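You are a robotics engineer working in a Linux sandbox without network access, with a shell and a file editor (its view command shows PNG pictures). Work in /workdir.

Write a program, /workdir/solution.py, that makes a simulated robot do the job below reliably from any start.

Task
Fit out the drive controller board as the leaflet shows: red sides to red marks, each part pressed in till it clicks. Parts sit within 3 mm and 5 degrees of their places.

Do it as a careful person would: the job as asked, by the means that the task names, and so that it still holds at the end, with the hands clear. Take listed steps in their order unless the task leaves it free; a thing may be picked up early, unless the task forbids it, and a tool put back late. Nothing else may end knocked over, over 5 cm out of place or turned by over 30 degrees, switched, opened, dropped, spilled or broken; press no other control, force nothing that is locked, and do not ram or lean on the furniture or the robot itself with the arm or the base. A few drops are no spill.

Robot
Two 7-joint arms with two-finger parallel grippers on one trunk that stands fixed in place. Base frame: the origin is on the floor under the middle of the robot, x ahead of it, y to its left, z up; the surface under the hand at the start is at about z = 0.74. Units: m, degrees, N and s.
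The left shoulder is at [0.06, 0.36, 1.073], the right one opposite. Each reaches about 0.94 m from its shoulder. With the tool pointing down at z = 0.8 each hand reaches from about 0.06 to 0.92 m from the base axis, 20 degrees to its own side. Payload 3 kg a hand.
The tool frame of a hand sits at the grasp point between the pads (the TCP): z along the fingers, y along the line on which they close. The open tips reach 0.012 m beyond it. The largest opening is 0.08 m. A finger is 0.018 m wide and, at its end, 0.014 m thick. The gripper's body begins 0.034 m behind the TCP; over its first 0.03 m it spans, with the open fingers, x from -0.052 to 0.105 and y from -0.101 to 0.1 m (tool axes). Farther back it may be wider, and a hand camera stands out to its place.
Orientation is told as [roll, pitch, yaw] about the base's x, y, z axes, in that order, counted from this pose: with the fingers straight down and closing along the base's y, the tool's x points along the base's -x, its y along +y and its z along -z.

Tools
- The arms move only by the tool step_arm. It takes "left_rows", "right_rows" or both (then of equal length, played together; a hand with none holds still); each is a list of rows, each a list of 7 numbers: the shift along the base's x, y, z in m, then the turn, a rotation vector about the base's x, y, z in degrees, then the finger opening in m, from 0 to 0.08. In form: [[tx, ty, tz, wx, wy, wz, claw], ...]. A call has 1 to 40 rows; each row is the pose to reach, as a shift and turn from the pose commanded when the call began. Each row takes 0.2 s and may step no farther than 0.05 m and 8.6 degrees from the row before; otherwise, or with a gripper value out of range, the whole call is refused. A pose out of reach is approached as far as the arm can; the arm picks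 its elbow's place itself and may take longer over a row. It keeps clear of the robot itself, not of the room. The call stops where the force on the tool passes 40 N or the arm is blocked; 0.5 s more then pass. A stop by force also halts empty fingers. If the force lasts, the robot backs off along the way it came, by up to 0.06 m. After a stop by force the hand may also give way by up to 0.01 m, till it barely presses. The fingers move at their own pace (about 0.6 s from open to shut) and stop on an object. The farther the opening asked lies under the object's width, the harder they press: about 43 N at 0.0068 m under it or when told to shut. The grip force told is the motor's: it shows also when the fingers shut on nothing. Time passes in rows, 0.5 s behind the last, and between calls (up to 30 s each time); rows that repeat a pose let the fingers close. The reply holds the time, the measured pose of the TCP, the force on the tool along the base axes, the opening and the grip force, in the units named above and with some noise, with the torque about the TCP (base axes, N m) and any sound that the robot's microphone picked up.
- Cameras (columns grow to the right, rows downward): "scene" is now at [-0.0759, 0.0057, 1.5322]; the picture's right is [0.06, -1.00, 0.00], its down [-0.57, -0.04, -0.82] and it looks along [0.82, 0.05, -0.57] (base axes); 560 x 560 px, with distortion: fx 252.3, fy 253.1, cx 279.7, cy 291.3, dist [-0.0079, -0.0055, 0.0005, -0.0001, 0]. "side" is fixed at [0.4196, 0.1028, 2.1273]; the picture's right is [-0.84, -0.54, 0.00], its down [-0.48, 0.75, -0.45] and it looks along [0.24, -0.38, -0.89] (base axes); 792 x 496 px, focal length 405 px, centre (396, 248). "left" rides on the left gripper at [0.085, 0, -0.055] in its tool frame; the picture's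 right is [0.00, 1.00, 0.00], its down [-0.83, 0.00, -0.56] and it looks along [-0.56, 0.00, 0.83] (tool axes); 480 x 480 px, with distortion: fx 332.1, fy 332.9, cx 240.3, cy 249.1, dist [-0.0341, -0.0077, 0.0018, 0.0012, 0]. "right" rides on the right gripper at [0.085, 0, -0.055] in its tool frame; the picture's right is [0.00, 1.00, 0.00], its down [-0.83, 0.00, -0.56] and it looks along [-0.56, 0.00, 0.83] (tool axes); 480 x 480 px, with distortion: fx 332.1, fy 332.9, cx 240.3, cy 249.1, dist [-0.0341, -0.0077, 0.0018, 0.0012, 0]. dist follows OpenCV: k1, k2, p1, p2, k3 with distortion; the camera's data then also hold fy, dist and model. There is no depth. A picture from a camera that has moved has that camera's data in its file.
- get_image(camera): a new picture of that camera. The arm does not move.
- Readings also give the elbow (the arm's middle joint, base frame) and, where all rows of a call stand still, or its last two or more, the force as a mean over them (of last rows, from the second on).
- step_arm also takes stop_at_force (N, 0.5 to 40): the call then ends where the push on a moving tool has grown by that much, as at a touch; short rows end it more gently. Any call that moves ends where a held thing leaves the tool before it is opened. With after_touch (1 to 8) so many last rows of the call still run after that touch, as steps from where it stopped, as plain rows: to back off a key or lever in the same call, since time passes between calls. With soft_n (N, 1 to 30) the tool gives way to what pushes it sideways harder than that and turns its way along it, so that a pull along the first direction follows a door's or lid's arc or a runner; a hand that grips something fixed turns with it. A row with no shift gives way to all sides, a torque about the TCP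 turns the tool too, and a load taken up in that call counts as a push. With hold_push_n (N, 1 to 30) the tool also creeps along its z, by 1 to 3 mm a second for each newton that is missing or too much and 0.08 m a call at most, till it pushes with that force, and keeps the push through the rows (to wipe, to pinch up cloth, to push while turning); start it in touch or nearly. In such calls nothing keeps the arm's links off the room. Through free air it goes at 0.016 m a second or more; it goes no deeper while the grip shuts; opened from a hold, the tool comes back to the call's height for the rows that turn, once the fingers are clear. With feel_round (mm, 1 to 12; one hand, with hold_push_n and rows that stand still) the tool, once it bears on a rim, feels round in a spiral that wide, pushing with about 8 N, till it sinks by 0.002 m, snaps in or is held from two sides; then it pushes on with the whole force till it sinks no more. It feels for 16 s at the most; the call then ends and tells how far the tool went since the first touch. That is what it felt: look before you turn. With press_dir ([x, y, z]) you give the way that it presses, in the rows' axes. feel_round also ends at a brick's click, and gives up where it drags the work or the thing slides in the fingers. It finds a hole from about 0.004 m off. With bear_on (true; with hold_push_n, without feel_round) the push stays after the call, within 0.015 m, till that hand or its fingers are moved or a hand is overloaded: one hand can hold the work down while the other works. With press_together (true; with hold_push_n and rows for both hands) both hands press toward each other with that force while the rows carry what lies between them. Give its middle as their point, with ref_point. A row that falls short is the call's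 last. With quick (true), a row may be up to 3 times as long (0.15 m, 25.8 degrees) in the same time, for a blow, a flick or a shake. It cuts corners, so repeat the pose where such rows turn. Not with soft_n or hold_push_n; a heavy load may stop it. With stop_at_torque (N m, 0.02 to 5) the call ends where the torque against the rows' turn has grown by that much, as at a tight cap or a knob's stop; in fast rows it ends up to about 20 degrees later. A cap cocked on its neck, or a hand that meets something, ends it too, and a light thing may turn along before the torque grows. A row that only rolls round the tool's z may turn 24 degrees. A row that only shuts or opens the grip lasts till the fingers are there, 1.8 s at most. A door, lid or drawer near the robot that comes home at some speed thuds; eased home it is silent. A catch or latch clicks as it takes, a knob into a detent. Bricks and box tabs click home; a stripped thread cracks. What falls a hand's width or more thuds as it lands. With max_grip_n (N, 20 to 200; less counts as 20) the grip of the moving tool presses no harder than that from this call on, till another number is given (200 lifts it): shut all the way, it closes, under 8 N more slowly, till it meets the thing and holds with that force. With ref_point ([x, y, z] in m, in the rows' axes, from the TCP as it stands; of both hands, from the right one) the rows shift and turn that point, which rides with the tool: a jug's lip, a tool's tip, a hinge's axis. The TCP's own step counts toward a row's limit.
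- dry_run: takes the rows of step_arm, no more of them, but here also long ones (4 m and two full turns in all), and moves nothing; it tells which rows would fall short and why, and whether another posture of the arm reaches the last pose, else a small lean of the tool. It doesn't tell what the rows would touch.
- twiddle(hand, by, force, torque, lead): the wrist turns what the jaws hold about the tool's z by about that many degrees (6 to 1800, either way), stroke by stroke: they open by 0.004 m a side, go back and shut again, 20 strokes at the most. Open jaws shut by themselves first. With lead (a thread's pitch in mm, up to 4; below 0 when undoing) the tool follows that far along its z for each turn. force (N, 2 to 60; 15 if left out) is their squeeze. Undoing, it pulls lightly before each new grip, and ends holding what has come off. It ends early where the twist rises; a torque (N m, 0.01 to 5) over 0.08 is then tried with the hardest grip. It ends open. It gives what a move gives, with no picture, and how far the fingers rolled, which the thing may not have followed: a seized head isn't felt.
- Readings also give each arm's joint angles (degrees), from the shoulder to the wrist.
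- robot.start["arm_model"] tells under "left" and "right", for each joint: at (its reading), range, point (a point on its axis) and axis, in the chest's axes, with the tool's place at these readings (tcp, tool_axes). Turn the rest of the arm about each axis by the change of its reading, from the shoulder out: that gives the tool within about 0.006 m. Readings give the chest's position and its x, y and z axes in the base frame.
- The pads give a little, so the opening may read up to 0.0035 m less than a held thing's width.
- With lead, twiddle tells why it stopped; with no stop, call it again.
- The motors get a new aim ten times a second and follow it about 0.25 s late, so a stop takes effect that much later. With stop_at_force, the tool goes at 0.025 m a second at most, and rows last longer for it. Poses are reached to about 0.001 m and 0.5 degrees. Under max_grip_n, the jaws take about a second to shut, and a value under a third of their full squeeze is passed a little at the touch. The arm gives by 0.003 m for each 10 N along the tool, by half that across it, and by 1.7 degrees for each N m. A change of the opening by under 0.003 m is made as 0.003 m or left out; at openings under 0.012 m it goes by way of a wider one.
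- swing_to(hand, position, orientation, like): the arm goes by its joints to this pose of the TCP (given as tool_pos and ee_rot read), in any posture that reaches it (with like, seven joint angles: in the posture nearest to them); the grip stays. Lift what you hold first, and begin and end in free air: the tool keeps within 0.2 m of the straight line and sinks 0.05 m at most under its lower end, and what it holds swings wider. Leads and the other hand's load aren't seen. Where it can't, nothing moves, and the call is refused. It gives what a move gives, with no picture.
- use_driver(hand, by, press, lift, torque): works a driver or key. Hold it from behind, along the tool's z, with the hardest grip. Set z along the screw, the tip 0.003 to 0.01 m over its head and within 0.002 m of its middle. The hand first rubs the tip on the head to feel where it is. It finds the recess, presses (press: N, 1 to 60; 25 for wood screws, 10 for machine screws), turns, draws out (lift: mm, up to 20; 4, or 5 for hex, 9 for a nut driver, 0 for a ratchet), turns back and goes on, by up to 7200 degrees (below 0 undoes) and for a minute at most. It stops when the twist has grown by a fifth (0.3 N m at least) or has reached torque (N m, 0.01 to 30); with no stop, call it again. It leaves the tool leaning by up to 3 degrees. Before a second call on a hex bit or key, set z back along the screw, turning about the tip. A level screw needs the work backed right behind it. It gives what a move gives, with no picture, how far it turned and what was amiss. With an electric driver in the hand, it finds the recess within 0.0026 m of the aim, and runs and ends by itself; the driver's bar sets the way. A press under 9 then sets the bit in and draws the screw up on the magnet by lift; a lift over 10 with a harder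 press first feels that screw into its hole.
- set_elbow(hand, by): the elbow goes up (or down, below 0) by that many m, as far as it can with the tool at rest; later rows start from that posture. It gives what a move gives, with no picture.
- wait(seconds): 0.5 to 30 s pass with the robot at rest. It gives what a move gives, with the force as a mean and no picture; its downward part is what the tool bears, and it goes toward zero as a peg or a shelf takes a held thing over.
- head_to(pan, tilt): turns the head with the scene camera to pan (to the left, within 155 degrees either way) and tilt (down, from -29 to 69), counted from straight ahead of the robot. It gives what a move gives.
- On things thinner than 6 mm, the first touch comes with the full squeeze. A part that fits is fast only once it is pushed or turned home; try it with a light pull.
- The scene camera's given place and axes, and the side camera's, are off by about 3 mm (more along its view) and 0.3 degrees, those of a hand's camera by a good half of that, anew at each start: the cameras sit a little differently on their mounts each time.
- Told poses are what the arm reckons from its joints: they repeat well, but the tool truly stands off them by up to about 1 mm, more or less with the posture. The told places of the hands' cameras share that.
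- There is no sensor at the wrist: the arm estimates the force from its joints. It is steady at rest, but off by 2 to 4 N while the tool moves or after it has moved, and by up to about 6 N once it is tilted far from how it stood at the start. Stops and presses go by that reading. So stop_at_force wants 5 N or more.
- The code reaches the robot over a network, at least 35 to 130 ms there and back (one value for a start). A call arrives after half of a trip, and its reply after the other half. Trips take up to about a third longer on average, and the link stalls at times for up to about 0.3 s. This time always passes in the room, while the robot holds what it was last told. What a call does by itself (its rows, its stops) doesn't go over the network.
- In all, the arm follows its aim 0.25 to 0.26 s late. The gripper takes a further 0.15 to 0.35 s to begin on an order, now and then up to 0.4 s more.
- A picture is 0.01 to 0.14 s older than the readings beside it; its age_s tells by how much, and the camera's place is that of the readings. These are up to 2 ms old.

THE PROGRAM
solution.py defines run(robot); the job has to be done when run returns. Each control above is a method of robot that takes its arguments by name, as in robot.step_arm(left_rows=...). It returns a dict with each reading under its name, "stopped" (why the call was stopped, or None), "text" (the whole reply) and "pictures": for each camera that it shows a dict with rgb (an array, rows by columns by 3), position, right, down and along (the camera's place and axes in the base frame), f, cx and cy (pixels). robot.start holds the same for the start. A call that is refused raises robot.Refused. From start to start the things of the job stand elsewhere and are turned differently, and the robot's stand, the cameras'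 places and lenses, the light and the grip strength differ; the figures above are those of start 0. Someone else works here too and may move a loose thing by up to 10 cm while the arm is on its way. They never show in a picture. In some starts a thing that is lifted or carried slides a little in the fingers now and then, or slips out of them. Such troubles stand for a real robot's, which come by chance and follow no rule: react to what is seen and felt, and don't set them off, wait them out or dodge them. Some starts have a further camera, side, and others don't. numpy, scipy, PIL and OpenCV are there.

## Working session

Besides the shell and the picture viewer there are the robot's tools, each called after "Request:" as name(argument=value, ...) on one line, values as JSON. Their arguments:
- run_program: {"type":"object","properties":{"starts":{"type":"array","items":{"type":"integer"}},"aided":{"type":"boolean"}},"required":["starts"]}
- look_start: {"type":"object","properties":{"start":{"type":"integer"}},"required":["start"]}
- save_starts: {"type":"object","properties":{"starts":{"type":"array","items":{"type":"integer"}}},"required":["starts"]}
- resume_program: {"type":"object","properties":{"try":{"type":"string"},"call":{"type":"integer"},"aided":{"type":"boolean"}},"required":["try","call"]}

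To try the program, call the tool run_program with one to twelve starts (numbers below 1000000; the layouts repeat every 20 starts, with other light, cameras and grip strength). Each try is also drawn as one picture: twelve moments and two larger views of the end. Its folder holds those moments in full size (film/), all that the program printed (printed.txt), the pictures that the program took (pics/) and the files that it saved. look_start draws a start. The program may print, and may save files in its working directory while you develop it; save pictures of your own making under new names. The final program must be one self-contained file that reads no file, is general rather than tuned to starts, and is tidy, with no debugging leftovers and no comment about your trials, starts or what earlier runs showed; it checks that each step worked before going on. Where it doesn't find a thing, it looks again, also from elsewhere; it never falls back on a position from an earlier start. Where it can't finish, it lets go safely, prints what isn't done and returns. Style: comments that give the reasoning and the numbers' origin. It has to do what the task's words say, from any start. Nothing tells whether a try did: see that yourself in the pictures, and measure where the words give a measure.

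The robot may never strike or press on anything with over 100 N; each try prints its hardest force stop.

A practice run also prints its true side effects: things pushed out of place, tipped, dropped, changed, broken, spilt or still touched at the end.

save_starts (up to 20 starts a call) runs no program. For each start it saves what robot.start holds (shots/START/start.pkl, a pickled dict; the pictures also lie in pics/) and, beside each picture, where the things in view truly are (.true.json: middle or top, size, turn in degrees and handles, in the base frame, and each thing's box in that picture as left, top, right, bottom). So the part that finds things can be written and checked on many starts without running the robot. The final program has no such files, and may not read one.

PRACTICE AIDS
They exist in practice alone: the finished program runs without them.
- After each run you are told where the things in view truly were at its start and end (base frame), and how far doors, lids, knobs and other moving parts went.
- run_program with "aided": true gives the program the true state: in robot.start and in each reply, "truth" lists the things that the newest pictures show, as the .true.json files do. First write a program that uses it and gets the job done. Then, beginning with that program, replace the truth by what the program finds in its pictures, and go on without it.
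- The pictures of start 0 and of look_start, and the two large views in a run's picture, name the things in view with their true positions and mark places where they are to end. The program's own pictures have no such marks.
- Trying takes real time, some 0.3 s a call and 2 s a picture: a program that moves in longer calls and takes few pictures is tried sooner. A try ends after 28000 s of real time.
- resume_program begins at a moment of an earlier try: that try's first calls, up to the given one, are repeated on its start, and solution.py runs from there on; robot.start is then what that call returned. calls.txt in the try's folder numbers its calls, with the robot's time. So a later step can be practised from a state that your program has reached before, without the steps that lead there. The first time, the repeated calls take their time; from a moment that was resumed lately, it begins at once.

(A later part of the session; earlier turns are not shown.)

View /tmp/a.png

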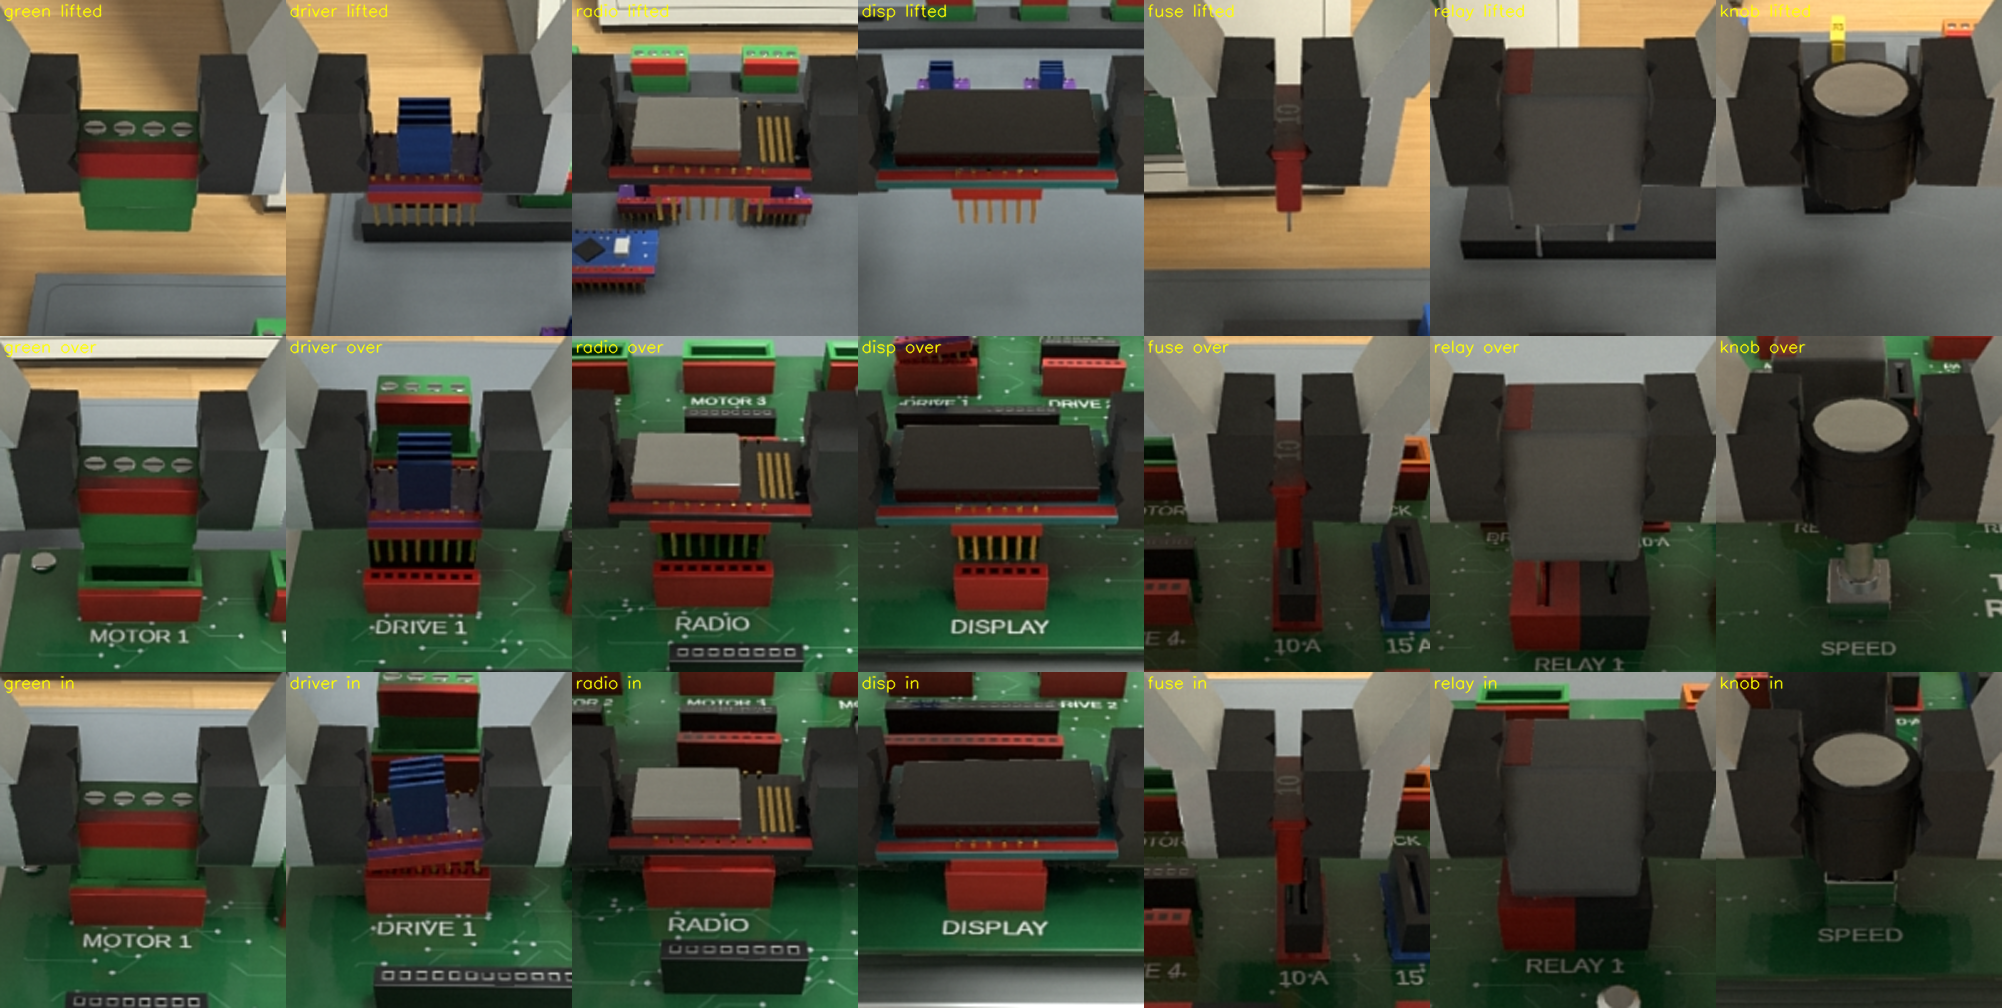

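```bash
cd /workdir; ls; ls dev runs; cat dev/base2.py; cat dev/vis0.py
```

```text
dev
pics
runs
shots
solution.py
start0
truth_all.txt
dev:
base.py
base2.py
board16.pkl
calboard.py
calparts.py
parts16.pkl
view.py
vis0.py

runs:
002_start1
003_start0
004_start16
005_start16
import numpy as np, cv2, json, pickle, time
from scipy.spatial.transform import Rotation as Rot
np.set_printoptions(suppress=True,linewidth=200,precision=2)
R0=np.diag([-1.,1,-1])
def rot(rpy): return Rot.from_euler('xyz',rpy,degrees=True).as_matrix()@R0
STD=('time_s','left_','right_','left joints','right joints','chest','head')
class Bot:
    def __init__(s,robot):
        s.r=robot; s.last=robot.start; s.gap={h:80 for h in ('left','right')}; s.log=[]
        s.cmd={h:s.pose(h) for h in ('left','right')}
    def pose(s,h): return np.array(s.last[h+'_tool_pos'])*1e3,rot(s.last[h+'_ee_rot'])
    def say(s,h,tag=''):
        l=s.last; ex=[x for x in l['text'].split('\n') if not x.startswith(STD)]
        print(tag,'t',l['time_s'],'cmd',s.cmd[h][0],'pos',s.pose(h)[0],l[h+'_ee_rot'],'F',l[h+'_contact_force'],'gap',round(l[h+'_finger_gap']*1e3,1),l[h+'_grip_force'],ex or '')
    def go(s,h,p,rpy=(0,0,0),gap=None,ds=40,da=7,hold=0,**k):
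        if gap is not None: s.gap[h]=gap
        p0,r0=s.cmd[h]; d=np.array(p,float)-p0
        w=Rot.from_matrix(rot(rpy)@r0.T).as_rotvec(degrees=True)
        n=int(max(1,np.ceil(np.linalg.norm(d)/ds),np.ceil(np.linalg.norm(w)/da)))
        rows=[list(d*i/n/1e3)+list(w*i/n)+[s.gap[h]/1e3] for i in list(range(1,n+1))+[n]*hold]
        s.last=s.r.step_arm(**{h+'_rows':rows},**k)
        s.cmd[h]=s.pose(h) if s.last['stopped'] else (np.array(p,float),rot(rpy))
        if s.last['stopped']: print('stopped',s.last['stopped'])
        return s.last
    def fine(s,h,p,rpy=(0,0,0),n=3):
        for i in range(n):
            e=np.array(p)-s.pose(h)[0]; w=Rot.from_matrix(rot(rpy)@s.pose(h)[1].T)
            if np.abs(e).max()<.2 and w.magnitude()<.003: break
            s.go(h,s.cmd[h][0]+e,Rot.from_matrix(w.as_matrix()@s.cmd[h][1]@R0).as_euler('xyz',degrees=True),hold=1); s.say(h,' fine')
    def rel(s,h,d,**k):
        return s.go(h,s.cmd[h][0]+d,Rot.from_matrix(s.cmd[h][1]@R0).as_euler('xyz',degrees=True),**k)
    def pic(s,h,tag=''):
        r=s.r.get_image(camera=h); p=dict(r['pictures'][h]); p['tag']=tag; p['hand']=h; p['truth']=r.get('truth')
        for k in ('tool_pos','ee_rot','finger_gap'): p[k]=s.last[h+'_'+k]
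        s.log.append(p); return p
    def save(s,name='log.pkl'): pickle.dump(s.log,open(name,'wb'))
    def truth(s,p,P):
        t=min(p['truth'],key=lambda t:np.linalg.norm(np.array(t['centre'])*1e3-P)+1e3*('board' in t['name']))
        print('   truth',t['name'],t['centre'],t['yaw'],t['tilt'],t['foot_top_z'])
import numpy as np, cv2
from scipy.spatial.transform import Rotation
MOUNT=np.array([85.,0,-55])
_t=np.arctan2(0.5616,0.8274)
CAM_AXES=np.array([[0,1,0],[-np.cos(_t),0,-np.sin(_t)],[-np.sin(_t),0,np.cos(_t)]]).T
DOWN=np.diag([-1.,1,-1])
OPP=np.array([[.2,.2,.2],[.707,-.707,0],[.408,.408,-.816]],np.float32)
def frame(rotvec=(0,0,0),shift=(0,0,0)):
    T=np.eye(4); T[:3,:3]=Rotation.from_rotvec(rotvec,degrees=True).as_matrix(); T[:3,3]=shift; return T
def upright(x,y,z,yaw): return frame((0,0,yaw),(x,y,z))
def apply(T,P): return P@T[:3,:3].T+T[:3,3]
inv=np.linalg.inv
class View:
    def __init__(s,pic,tool,gap,mount=np.eye(4)):
        s.rgb=pic['rgb']; s.img=pic['rgb'].astype(np.float32)@OPP.T
        s.K=np.array([[pic['f'],0,pic['cx']],[0,pic.get('fy',pic['f']),pic['cy']],[0,0,1.]]); s.dist=np.array(pic.get('dist',[0.]*5),float)
        s.tool=tool; s.gap=gap; s.set(mount)
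    def set(s,mount):
        N=np.eye(4); N[:3,:3]=CAM_AXES; N[:3,3]=MOUNT
        s.cam=s.tool@N@mount
    def pix(s,q):
        x=q[...,0]/q[...,2]; y=q[...,1]/q[...,2]; k1,k2,p1,p2,k3=s.dist
        r2=np.minimum(x*x+y*y,2.); f=1+r2*(k1+r2*(k2+r2*k3))
        return np.stack([s.K[0,2]+s.K[0,0]*(x*f+2*p1*x*y+p2*(r2+2*x*x)),s.K[1,2]+s.K[1,1]*(y*f+p1*(r2+2*y*y)+2*p2*x*y)],-1)
    def project(s,P,T=np.eye(4)): return s.pix(apply(inv(s.cam)@T,P))
    def sample(s,px,img=None):
        img=s.img if img is None else img
        sh=px.shape[:-1]; q=px.reshape(sh[0],-1,2).astype(np.float32)
        return cv2.remap(img,q[...,0],q[...,1],cv2.INTER_CUBIC,borderMode=cv2.BORDER_REPLICATE).reshape(*sh,-1)
COL=dict(red=(200,40,35),black=(35,35,35),pcb=(30,90,45),green=(60,165,70),orange=(220,110,30),steel=(165,165,160),blue=(35,75,170),navy=(25,45,115),yellow=(210,180,35),purple=(100,45,135),teal=(25,135,140),white=(205,205,200),grey=(125,125,125),gold=(170,135,55),mat=(95,100,105),dark=(60,60,60))
class Model:
    def __init__(s,solids,spacing=1.):
        s.lo=np.array([b[1][::2] for b in solids],float); s.hi=np.array([b[1][1::2] for b in solids],float)
        s.col=np.array([COL[b[0]] for b in solids],np.float32)@OPP.T
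        s.round=np.array(['o' in b[2:] for b in solids]); s.mute=np.array(['mute' in b[2:] for b in solids])
        rel,tan,idx=[],[],[]
        for i,size in enumerate(s.hi-s.lo):
            if s.mute[i]: continue
            levels=(1,) if size[2]<.3 else (0,1)
            if s.round[i]:
                a=np.linspace(0,2*np.pi,max(8,int(np.pi*size[0]/spacing)),endpoint=False)
                for z in levels:
                    rel.append(np.c_[.5+.5*np.cos(a),.5+.5*np.sin(a),z+0*a]); tan.append(np.c_[-np.sin(a),np.cos(a),0*a]); idx+= [i]*len(a)
                continue
            for ax in range(3):
                if size[ax]<1.5: continue
                n=max(1,int((size[ax]-1)/(spacing if size[ax]<100 else 3*spacing))); u=.5+(np.arange(n)-(n-1)/2)/n*(size[ax]-1)/size[ax]
                b,c=[k for k in range(3) if k!=ax]
                for vb in (0,1):
                    for vc in (levels if c==2 else (0,1)):
                        r=np.empty((n,3)); r[:,ax]=u; r[:,b]=vb; r[:,c]=vc
                        rel.append(r); tan.append(np.tile(np.eye(3)[ax],(n,1))); idx+=[i]*n
        s.rel=np.vstack(rel) if rel else np.zeros((0,3)); s.tan=np.vstack(tan) if rel else np.zeros((0,3)); s.idx=np.array(idx,int)
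    def outline(s,eye):
        rel,tan,idx=[s.rel],[s.tan],[s.idx]
        for i in np.flatnonzero(s.round&~s.mute):
            size=s.hi[i]-s.lo[i]; d=eye[:2]-(s.lo[i]+s.hi[i])[:2]/2; n=int(size[2]-1)
            if n<1 or np.hypot(*d)<size[0]: continue
            for sg in (-1,1):
                a=np.arctan2(d[1],d[0])+sg*np.arccos(size[0]/2/np.hypot(*d))
                rel.append(np.c_[np.full(n,.5+.5*np.cos(a)),np.full(n,.5+.5*np.sin(a)),(np.arange(n)+1)/(n+1)]); tan.append(np.tile([0,0,1.],(n,1))); idx.append([i]*n)
        return np.vstack(rel),np.vstack(tan),np.concatenate(idx).astype(int)
    def cast(s,eye,d):
        d=np.where(np.abs(d)<1e-9,1e-9,d).astype(np.float32)
        a=(s.lo-eye).astype(np.float32)[None]/d[:,None]; b=(s.hi-eye).astype(np.float32)[None]/d[:,None]
        near=np.minimum(a,b); far=np.maximum(a,b)
        for i in np.flatnonzero(s.round):
            o=eye[:2]-(s.lo[i]+s.hi[i])[:2]/2; r=(s.hi[i,0]-s.lo[i,0])/2
            A=(d[:,:2]**2).sum(1); B=d[:,:2]@o; D=B*B-A*(o@o-r*r); q=np.sqrt(np.maximum(D,0))
            near[:,i,:2]=np.where(D>0,(-B-q)/A,np.inf)[:,None]; far[:,i,:2]=((-B+q)/A)[:,None]
        t=near.max(2); t=np.where((t<=far.min(2))&(t>0),t,np.inf)
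        k=t.argmin(1); n=np.arange(len(d))
        return t[n,k],k,near[n,k].argmax(1)
def fingers(gap):
    out=[]
    for sg in (-1,1):
        for (w,y0,y1,z0,z1) in ((10,-.6,15,-11,12.8),(12,4,22,-60,-5)):
            ys=sorted((sg*(gap/2+y0),sg*(gap/2+y1))); out.append(('black',(-w,w,*ys,z0,z1),'mute'))
    return Model(out)
def contours(view,model,pose,others=(),ground='mat'):
    eye=apply(inv(pose),view.cam[:3,3]); rel,tan,idx=model.outline(eye)
    P=model.lo[idx]+rel*(model.hi-model.lo)[idx]
    px=view.project(P,pose); q=apply(inv(view.cam)@pose,P)
    h,w=view.rgb.shape[:2]
    side=np.cross(P-eye,tan); L=np.linalg.norm(side,axis=1); rng=np.linalg.norm(P-eye,axis=1)
    k=(px.min(1)>6)&(px[:,0]<w-7)&(px[:,1]<h-7)&(q[:,2]>20)&(L>.25*rng)
    P,px,rel,idx,side,tan,rng=P[k],px[k],rel[k],idx[k],side[k]/L[k,None],tan[k],rng[k]
    if not len(P): return None
    d=np.vstack([P+.25*side-eye,P-.25*side-eye]); d/=np.linalg.norm(d,axis=1)[:,None]
    t,sid,ax=model.cast(eye,d); own=np.isfinite(t)
    col=np.where(own[:,None],model.col[sid]*np.array([.55,.6,1],np.float32)[ax,None],np.float32(COL[ground])@OPP.T)
    hidden=np.zeros(len(d),bool)
    for m,T in list(others)+[(fingers(view.gap),view.tool)]:
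        X=inv(T)@pose; t2,s2,a2=m.cast(apply(X,eye),d@X[:3,:3].T); f=t2<t
        col[f]=m.col[s2[f]]*np.array([.55,.6,1],np.float32)[a2[f],None]; t=np.where(f,t2,t); own&=~f
    hidden|=f
    n=len(P); tt=np.minimum(t[:n],t[n:])
    diff=col[:n]-col[n:]; con=np.linalg.norm(diff,axis=1)
    k=(tt>rng-1.2)&(tt<rng+1.2)&(con>8)&~hidden[:n]&~hidden[n:]&(((sid[:n]==idx)&own[:n])|((sid[n:]==idx)&own[n:]))
    if not k.any(): return None
    P,px,side,tan=P[k],px[k],side[k],tan[k]
    e=view.project(P+.1*tan,pose)-px; e/=np.linalg.norm(e,axis=1)[:,None]
    nrm=np.c_[-e[:,1],e[:,0]]; nrm*=np.sign(((view.project(P+.1*side,pose)-px)*nrm).sum(1))[:,None]
    return dict(P=P,px=px,n=nrm,dir=diff[k]/con[k,None],con=con[k],rel=rel[k],idx=idx[k])
def measure(view,c,reach):
    t=np.arange(-reach-1.5,reach+1.51,.5); n=c['n']; e=np.c_[n[:,1],-n[:,0]]
    prof=sum(view.sample(c['px'][:,None]+t[None,:,None]*n[:,None]+a*e[:,None]) for a in (-1,0,1))/3
    prof=(prof*c['dir'][:,None]).sum(2)
    g=(prof[:,3:-1]-prof[:,1:-3])+.5*(prof[:,4:]-prof[:,:-4]); g/=2; t=t[2:-2]
    peak=(g[:,1:-1]>=g[:,:-2])&(g[:,1:-1]>g[:,2:])
    sc=np.where(peak,np.minimum(g[:,1:-1],.6*c['con'][:,None])*np.exp(-.5*(t[1:-1]/reach)**2*1.5),0)
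    k=sc.argmax(1)+1; i=np.arange(len(k)); a,b,cc=g[i,k-1],g[i,k],g[i,k+1]
    off=t[k]+.25*(a-cc)/np.minimum(a-2*b+cc,-1e-6)
    w=np.where(sc.max(1)>0,np.clip((b-2)/14,0,1),0)
    return np.where(w>0,off,0),w
def overlay(view,items,scale=3,box=None):
    im=cv2.resize(view.rgb,None,fx=scale,fy=scale,interpolation=cv2.INTER_CUBIC)
    for px,col in items:
        for u in (px+.5)*scale-.5: cv2.circle(im,(int(round(u[0])),int(round(u[1]))),0 if scale<4 else 1,col,-1)
    if box is not None:
        u,n=box; im=cv2.getRectSubPix(im,(int(2*n*scale),)*2,(float(u[0]*scale),float(u[1]*scale)))
    return np.ascontiguousarray(np.rot90(im,2))
def views_of(L):
    out=[]; 
    off={}
    for h in ('left','right'):
        d=[(p['position']-np.array(p['tool_pos']))*1e3-Rotation.from_euler('xyz',p['ee_rot'],degrees=True).as_matrix()@DOWN@MOUNT for p in L if p['hand']==h and 'tool_pos' in p]
        if d: off[h]=np.median(d,0)
    for p in L:
        U,_,Vt=np.linalg.svd(np.array([p['right'],p['down'],p['along']]).T); T=np.eye(4); T[:3,:3]=U@Vt@CAM_AXES.T
        T[:3,3]=np.array(p['position'])*1e3-off[p['hand']]-T[:3,:3]@MOUNT
        v=View(p,T,p.get('finger_gap',.08)*1e3); v.hand=p['hand']; out.append(v)
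    return out
```

```bash
cd /workdir; cat dev/calboard.py; cat dev/calparts.py; cat dev/view.py; sed -n '/^def run/,$p' solution.py
```

```text
import sys; sys.path.insert(0,'/workdir/dev')
from vis0 import *
from view import load,sheet
import scipy.sparse as sp, scipy.sparse.linalg as spl, json
np.set_printoptions(suppress=True,linewidth=200,precision=2)
def bx(x,y,w,d,z0,z1): return (x-w/2,x+w/2,y-d/2,y+d/2,z0,z1)
D=dict(pw=240,pd=156,hh=7,hd=4.2,hex=2.8,wy=62,wh=9,ww=25.6,wd=11.2,wr=1.5,wrh=8.5,wi=22.4,wid=8,pkx=85,pkw=20.6,pki=17.4,
 m0=-93,m1=-52,m2=-11,m3=30,d0=-93,d1=-52,d2=-11,d3=30,dy=23.5,dr=12.7,prx=-81,pry=-16,prr=15.24,rax=-15,ray=-16,rar=20,dix=-75,diy=-54,dir=24,gyx=-11,gyy=-54,gyr=16,
 f0=62,f1=84.5,f2=107,fy=25,fw=7.5,fd=23,fh=10,fbw=10,fbd=25.5,fbh=1,fsw=3.2,fsd=17.4,r0=44,r1=91,ry=-15.5,rw=29,rd=20.5,rh=9,rsx=7.2,rsw=3.4,rsa=15.5,rsb=9.4,kx=50,ky=-53.5,kw=13,kh=6,ks=6,kt=20.5,kc=8,kch=9)
def board(D):
    g=type('g',(),D); S=[('pcb',bx(0,0,g.pw,g.pd,-1.6,0))]
    for x,w,wi,c in [(D[f'm{i}'],g.ww,g.wi,'green') for i in range(4)]+[(g.pkx,g.pkw,g.pki,'orange')]:
        S+=[(c,bx(x,g.wy,w,g.wd,0,g.wh)),('red',(x-w/2,x+w/2,g.wy-g.wd/2-g.wr,g.wy-g.wd/2,0,g.wrh)),('black',bx(x,g.wy,wi,g.wid,g.wh,g.wh+.02),'mute')]
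    for x,y,r,n in [(D[f'd{i}'],g.dy,g.dr,8) for i in range(4)]+[(g.prx,g.pry,g.prr,15),(g.rax,g.ray,g.rar,8),(g.dix,g.diy,g.dir,6),(g.gyx,g.gyy,g.gyr,8)]:
        S+=[('red',bx(x,y-r/2,n*2.54+g.hex,g.hd,0,g.hh)),('black',bx(x,y+r/2,n*2.54+g.hex,g.hd,0,g.hh))]
    for i,c in enumerate(('red','blue','yellow')):
        x=D[f'f{i}']; S+=[('dark',bx(x,g.fy,g.fw,g.fd,g.fbh,g.fh)),(c,bx(x,g.fy,g.fbw,g.fbd,0,g.fbh)),('black',bx(x,g.fy,g.fsw,g.fsd,g.fh,g.fh+.02))]
    for x in (g.r0,g.r1):
        S+=[('red',bx(x-g.rw/4,g.ry,g.rw/2,g.rd,0,g.rh)),('dark',bx(x+g.rw/4,g.ry,g.rw/2,g.rd,0,g.rh)),('black',bx(x-g.rsx,g.ry,g.rsw,g.rsa,g.rh,g.rh+.02)),('black',bx(x+g.rsx,g.ry,g.rsw,g.rsb,g.rh,g.rh+.02))]
    S+=[('steel',bx(g.kx,g.ky,g.kw,g.kw,g.kh-.02,g.kh)),('pcb',bx(g.kx,g.ky,g.kw,g.kw,0,g.kh-.02),'mute'),('steel',bx(g.kx,g.ky,g.ks,g.ks,g.kh,g.kt),'o')]
    return S
def bundle(obs,models,D,poses,views,mounts,reach,free=None,sv=(.3,.03),dsig=2.,psig=None,others=None):
    """obs: list of (view index, object index); models[obj]=(fn,); joint fit"""
    keys=[k for k in D if free is None or k in free]; hands=list(mounts); vi=sorted({v for v,_ in obs})
    M=[Model(fn(D)) for fn in models]
    dB=[]
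    for fn,m in zip(models,M):
        J=[]
        for k in keys:
            S=fn({**D,k:D[k]+1}); J.append(np.array([b[1] for b in S],float))
        J=np.array(J).reshape(len(keys),len(m.lo),6); dB.append((J[:,:,::2]-m.lo,J[:,:,1::2]-m.hi))
    nk=len(keys); oP=nk; oH=oP+6*len(poses); oV=oH+6*len(hands); N=oV+6*len(views)
    H=np.zeros((N,N)); g=np.zeros(N); st=[]
    for v,o in obs:
        V=views[v]; c=contours(V,M[o],poses[o],others(o) if others else ())
        if c is None: continue
        off,w=measure(V,c,reach); w=w/(1+(off/(.3*reach))**2)**2; st.append(off[w>.2])
        X=inv(V.cam)@poses[o]; q=apply(X,c['P'])
        G=np.stack([((V.pix(q+.01*e)-c['px'])*c['n']).sum(1)/.01 for e in np.eye(3)],1)
        Go=G@X[:3,:3]; lo,hi=dB[o]; dP=lo[:,c['idx']]*(1-c['rel'])+hi[:,c['idx']]*c['rel']
        r=np.pi/180; Jc=-np.c_[np.cross(q,G)*r,G]
        Xt=inv(V.tool)@V.cam; qt=apply(Xt,q); Gt=G@Xt[:3,:3].T
        J=np.c_[(dP*Go).sum(2).T,np.cross(c['P'],Go)*r,Go,Jc,-np.cross(qt,Gt)*r,-Gt]
        ix=np.r_[np.arange(nk),oP+6*o+np.arange(6),oH+6*hands.index(V.hand)+np.arange(6),oV+6*v+np.arange(6)]
        H[np.ix_(ix,ix)]+=J.T@(J*w[:,None]); g[ix]+=J.T@(w*off)
    pr=np.r_[np.full(nk,dsig),np.concatenate([psig[i] if psig else [.1,.1,2,5,5,5] for i in range(len(poses))]),np.tile([.3,.3,.3,2,2,2],len(hands)),np.tile([sv[1]]*3+[sv[0]]*3,len(views))]
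    cur=np.zeros(N)
    for i,V in enumerate(views): cur[oV+6*i:oV+6*i+6]=V.dev
    for i,h in enumerate(hands): cur[oH+6*i:oH+6*i+6]=np.r_[Rotation.from_matrix(mounts[h][:3,:3]).as_rotvec(degrees=True),mounts[h][:3,3]]
    x=np.linalg.solve(H+np.diag(1/pr**2),g-cur/pr**2)
    for i,k in enumerate(keys): D[k]+=x[i]
    for i in range(len(poses)): poses[i]=poses[i]@frame(x[oP+6*i:oP+6*i+3],x[oP+6*i+3:oP+6*i+6])
    for i,h in enumerate(hands): mounts[h]=mounts[h]@frame(x[oH+6*i:oH+6*i+3],x[oH+6*i+3:oH+6*i+6])
    for i,V in enumerate(views):
        V.dev=V.dev+x[oV+6*i:oV+6*i+6]; V.tool=V.tool0@frame(V.dev[:3],V.dev[3:]); V.set(mounts[V.hand])
    st=np.concatenate(st); return len(st),np.std(st).round(3)
def vec(T): return np.r_[Rotation.from_matrix(T[:3,:3]).as_rotvec(degrees=True),T[:3,3]]
if __name__=='__main__':
    V=views_of(load('004_start16'))
    for v in V: v.tool0=v.tool.copy(); v.dev=np.zeros(6)
    ids=list(range(24))+list(range(56,62)); ids.remove(5); ids.remove(6)
    poses=[upright(692,-55,767,-90)]; mounts={'left':np.eye(4),'right':np.eye(4)}
    obs=[(i,0) for i in ids]
    for reach,free in [(8,[]),(8,[]),(6,[]),(6,None),(5,None),(4,None),(3,None),(3,None),(2,None),(2,None),(2,None)]:
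        print(reach,bundle(obs,[board],D,poses,V,mounts,reach,free),vec(poses[0]),vec(mounts['right']),vec(mounts['left']))
    print({k:round(float(v),2) for k,v in D.items()})
    for i in ids: print(i,V[i].dev)
    import pickle; pickle.dump((D,poses,mounts,[v.dev for v in V]),open('/workdir/dev/board16.pkl','wb'))
    m=Model(board(D))
    sheet([overlay(V[i],[(contours(V[i],m,poses[0])['px'],(255,255,0))],3)[300:] for i in (12,15)],1,1)
import sys; sys.path.insert(0,'/workdir/dev')
from calboard import *
import pickle
D=dict(pz=10.1,pt=1.6,st=2.7,sph=2.5,spd=2.5,
 dw=20.3,dd=15.2,hsw=9,hsd=9,hsz=19,
 pw=44,pd=18,ux=-20,uw=8,ud=7.6,uz=14,bx=11.5,bw=4,bd=6,bz=12.5,
 rw=34,rd=22,sx=-3.5,sy=0,sw=17.5,sd=15,sz=13,
 iw=40,id=26,gw=34,gd=19,gy=0.5,gz=12.6,
 yw=22,yd=18,cw=4.5,cz=11.1,cx=0,cy=0,ox=6.5,oy=1.5,ow=3.2,od=5.5,oz=12,
 tw=21,td=11,tz=19.5,tr=3,trh=4,tow=16,tsd=3.4,tsy=.6,
 fw=5,fd=19,fz=19.5,fb=7,
 lw=23,ld=16,lz=34,lb=9,lsx=-8.5,lsw=4,lsd=14,
 kw=19.5,kz=15.6,kc=15)
def module(g,w,d,col,n):
    z=g.pz; r=d/2-1.4
    return [(col,bx(0,0,w,d,z-g.pt,z)),('red',(-w/2,w/2,-d/2,-d/2+g.st,z,z+.02)),('red',bx(0,-r,n*2.54,g.spd,z-g.pt-g.sph,z-g.pt)),('black',bx(0,r,n*2.54,g.spd,z-g.pt-g.sph,z-g.pt))]
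G=lambda D:type('g',(),D)
def driver(D): g=G(D); return module(g,g.dw,g.dd,'purple',8)+[('navy',bx(0,0,g.hsw,g.hsd,g.pz,g.hsz))]
def proc(D): g=G(D); return module(g,g.pw,g.pd,'blue',15)+[('steel',bx(g.ux,0,g.uw,g.ud,g.uz-.02,g.uz)),('blue',bx(g.ux,0,g.uw,g.ud,g.pz,g.uz-.02),'mute'),('white',bx(g.bx,0,g.bw,g.bd,g.pz,g.bz))]
def radio(D): g=G(D); return module(g,g.rw,g.rd,'black',8)+[('steel',bx(g.sx,g.sy,g.sw,g.sd,g.sz-.02,g.sz)),('dark',bx(g.sx,g.sy,g.sw,g.sd,g.pz,g.sz-.02),'mute')]
def disp(D): g=G(D); return module(g,g.iw,g.id,'teal',6)+[('black',bx(0,g.gy,g.gw,g.gd,g.pz,g.gz))]
def gyro(D): g=G(D); return module(g,g.yw,g.yd,'white',8)+[('black',bx(g.cx,g.cy,g.cw,g.cw,g.pz,g.cz)),('orange',bx(g.ox,g.oy,g.ow,g.od,g.pz,g.oz))]
def term(col,key,n):
    def f(D):
        g=G(D); w=D[key]
        return [(col,bx(0,0,w,g.td,7,g.tz)),('red',(-w/2+.3,w/2-.3,-g.td/2-.1,-g.td/2+g.tr,g.tz-g.trh,g.tz+.1))]+[('steel',bx((i-(n-1)/2)*5.08,g.tsy,g.tsd,g.tsd,g.tz,g.tz+.2),'o') for i in range(n)]+[('dark',bx(0,0,40,24,0,7),'mute')]
    return f
def fuse(col):
    def f(D): g=G(D); return [(col,bx(0,0,g.fw,g.fd,g.fb,g.fz)),('dark',bx(0,0,30,28,0,g.fb),'mute')]
    return f
def relay(D): g=G(D); return [('grey',bx(0,0,g.lw,g.ld,g.lb,g.lz)),('red',bx(g.lsx,0,g.lsw,g.lsd,g.lz,g.lz+.02)),('dark',bx(0,0,29,22,0,g.lb),'mute')]
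def knob(D): g=G(D); return [('black',bx(0,0,g.kw,g.kw,0,g.kz),'o'),('steel',bx(0,0,g.kc,g.kc,g.kz,g.kz+.25),'o')]
O=[(driver,762,y,751) for y in (230,188,146,104)]+[(proc,702,204.5,751),(radio,702,125,751),(disp,642,165,751),(gyro,687,-235,751),(knob,687,-300,751)]
O+=[(term('green','tw',4),826,y,752) for y in (230,188,146,104)]+[(term('orange','tow',3),826,-340,752)]
O+=[(fuse(c),824,y,753) for c,y in (('red',-215),('blue',-253),('yellow',-291))]+[(relay,757,y,753) for y in (-235,-295)]
if __name__=='__main__':
    V=views_of(load('004_start16'))
    _,_,mounts,_=pickle.load(open('/workdir/dev/board16.pkl','rb'))
    for v in V: v.tool0=v.tool.copy(); v.dev=np.zeros(6); v.set(mounts[v.hand])
    m0={k:v.copy() for k,v in mounts.items()}
    poses=[upright(x-.4,y-.3,z,-90) for _,x,y,z in O]; models=[o[0] for o in O]
    obs=[(i,o) for i in range(24,56) for o in range(len(O)) if np.linalg.norm(V[i].cam[:3,3]-poses[o][:3,3])<175]
    psig=[[.1,.1,1,3,3,.01] if not 9<=i<14 else [2,.1,1,3,3,.01] for i in range(len(O))]
    for reach,free in [(5,[]),(4,[]),(4,None),(4,None),(3,None),(3,None),(2,None),(2,None),(2,None),(2,None)]:
        print(reach,bundle(obs,models,D,poses,V,mounts,reach,free,psig=psig,dsig=.5),vec(mounts['right']),vec(mounts['left']))
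        for k in m0: mounts[k]=m0[k].copy()
        for v in V: v.set(mounts[v.hand])
    print({k:round(float(v),2) for k,v in D.items()})
    for o,p in zip(O,poses): print(o[0].__name__,o[1:],vec(p))
    pickle.dump((D,poses),open('/workdir/dev/parts16.pkl','wb'))
    ims=[]
    for i,o in ((49,2),(50,2),(45,4),(46,4),(46,5),(42,6),(25,7),(26,8),(53,11),(54,11),(37,13),(34,15),(33,16),(30,18),(29,17)):
        c=contours(V[i],Model(models[o](D)),poses[o]); ims.append(overlay(V[i],[(c['px'],(255,255,0))],3,((c['px'].max(0)+c['px'].min(0))/2,66)))
    sheet(ims,5,1)
import pickle,numpy as np,cv2
def load(run): return pickle.load(open(f'/workdir/runs/{run}/log.pkl','rb'))
def sheet(ims,cols,scale,out='/tmp/a.png',labels=None):
    ims=[cv2.resize(np.ascontiguousarray(i),None,fx=scale,fy=scale,interpolation=cv2.INTER_CUBIC) for i in ims]
    if labels is not None:
        for i,l in zip(ims,labels): cv2.putText(i,str(l),(3,16),0,0.55,(255,255,0),1,cv2.LINE_AA)
    while len(ims)%cols: ims.append(np.zeros_like(ims[0]))
    m=np.vstack([np.hstack(ims[i:i+cols]) for i in range(0,len(ims),cols)])
    cv2.imwrite(out,m[...,::-1])
def proj(p,P):
    R=np.array([p['right'],p['down'],p['along']]); U,_,Vt=np.linalg.svd(R); R=U@Vt
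    q=(P-np.array(p['position']))@R.T
    x=q[...,0]/q[...,2]; y=q[...,1]/q[...,2]; k1,k2,p1,p2,k3=p.get('dist',[0]*5)
    r2=x*x+y*y; f=1+k1*r2+k2*r2*r2+k3*r2**3
    return np.stack([p['cx']+p['f']*(x*f+2*p1*x*y+p2*(r2+2*x*x)),p['cy']+p.get('fy',p['f'])*(y*f+p1*(r2+2*y*y)+2*p2*x*y)],-1)
def ortho(p,c,z,w,h,s,grid=10):
    """top view in the object's frame (x right = -Y base, y up = +X base), mm, s px/mm"""
    u,v=np.meshgrid((np.arange(int(w*s))+.5)/s-w/2,h/2-(np.arange(int(h*s))+.5)/s)
    P=np.stack([c[0]+v/1e3,c[1]-u/1e3,np.full_like(u,z)],-1)
    q=proj(p,P).astype(np.float32)
    im=cv2.remap(p['rgb'],q[...,0],q[...,1],cv2.INTER_CUBIC)
    if grid:
        o=im.copy()
        for a in np.arange(-int(w/2//grid)*grid,w/2,grid):
            X=int(round((a+w/2)*s-.5)); cv2.line(o,(X,0),(X,im.shape[0]),(255,255,0),1); cv2.putText(im,'%g'%a,(X+2,12),0,0.4,(255,255,255),1)
        for a in np.arange(-int(h/2//grid)*grid,h/2,grid):
            Y=int(round((h/2-a)*s-.5)); cv2.line(o,(0,Y),(im.shape[1],Y),(255,255,0),1); cv2.putText(im,'%g'%a,(2,Y-2),0,0.4,(255,255,255),1)
        im=cv2.addWeighted(im,.75,o,.25,0)
    return im
def run(robot):
    b=Bot(robot)
    b.go('right',[550,-350,950]); last='left'
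    for h,name,P,tip,w,yaw,S,top in JOBS:
        if h!=last: b.go(last,[550,350,950]); last=h
        print('=====',name); P=np.array(P); up=tip+12; r=(0,0,yaw)
        b.go(h,[*P[:2],840],r,gap=w+10,hold=2); b.go(h,P+[0,0,up],r,ds=20,hold=1); b.say(h,'at'); b.fine(h,P+[0,0,up],r)
        b.pic(h,name+' open')
        b.rel(h,[0,0,0],gap=0,hold=3); b.say(h,'shut'); b.pic(h,name+' shut')
        b.rel(h,[0,0,60],ds=15,hold=1); b.say(h,'lift'); b.pic(h,name+' lifted')
        b.go(h,S+[0,0,up+top+25],r); b.go(h,S+[0,0,up+top+3],r,ds=12,hold=1); b.say(h,'over'); b.fine(h,S+[0,0,up+top+3],r)
        b.truth(b.pic(h,name+' over'),S)
        b.rel(h,[0,0,-2],hold=2); F0=b.last[h+'_contact_force'][2]
        for i in range(24):
            b.rel(h,[0,0,-1],hold=2); b.say(h,'  foot %.1f'%(b.pose(h)[0][2]-up-768-top))
            if b.last['stopped'] or b.last[h+'_contact_force'][2]-F0>33 or 'click' in b.last['text']: break
        b.truth(b.pic(h,name+' in'),S)
        b.go(h,b.pose(h)[0],r,hold=1); b.say(h,'relax')
        b.rel(h,[0,0,0],gap=w+5,hold=4); b.say(h,'open'); b.rel(h,[0,0,45],ds=15); b.truth(b.pic(h,name+' after'),S)
    b.save()
```

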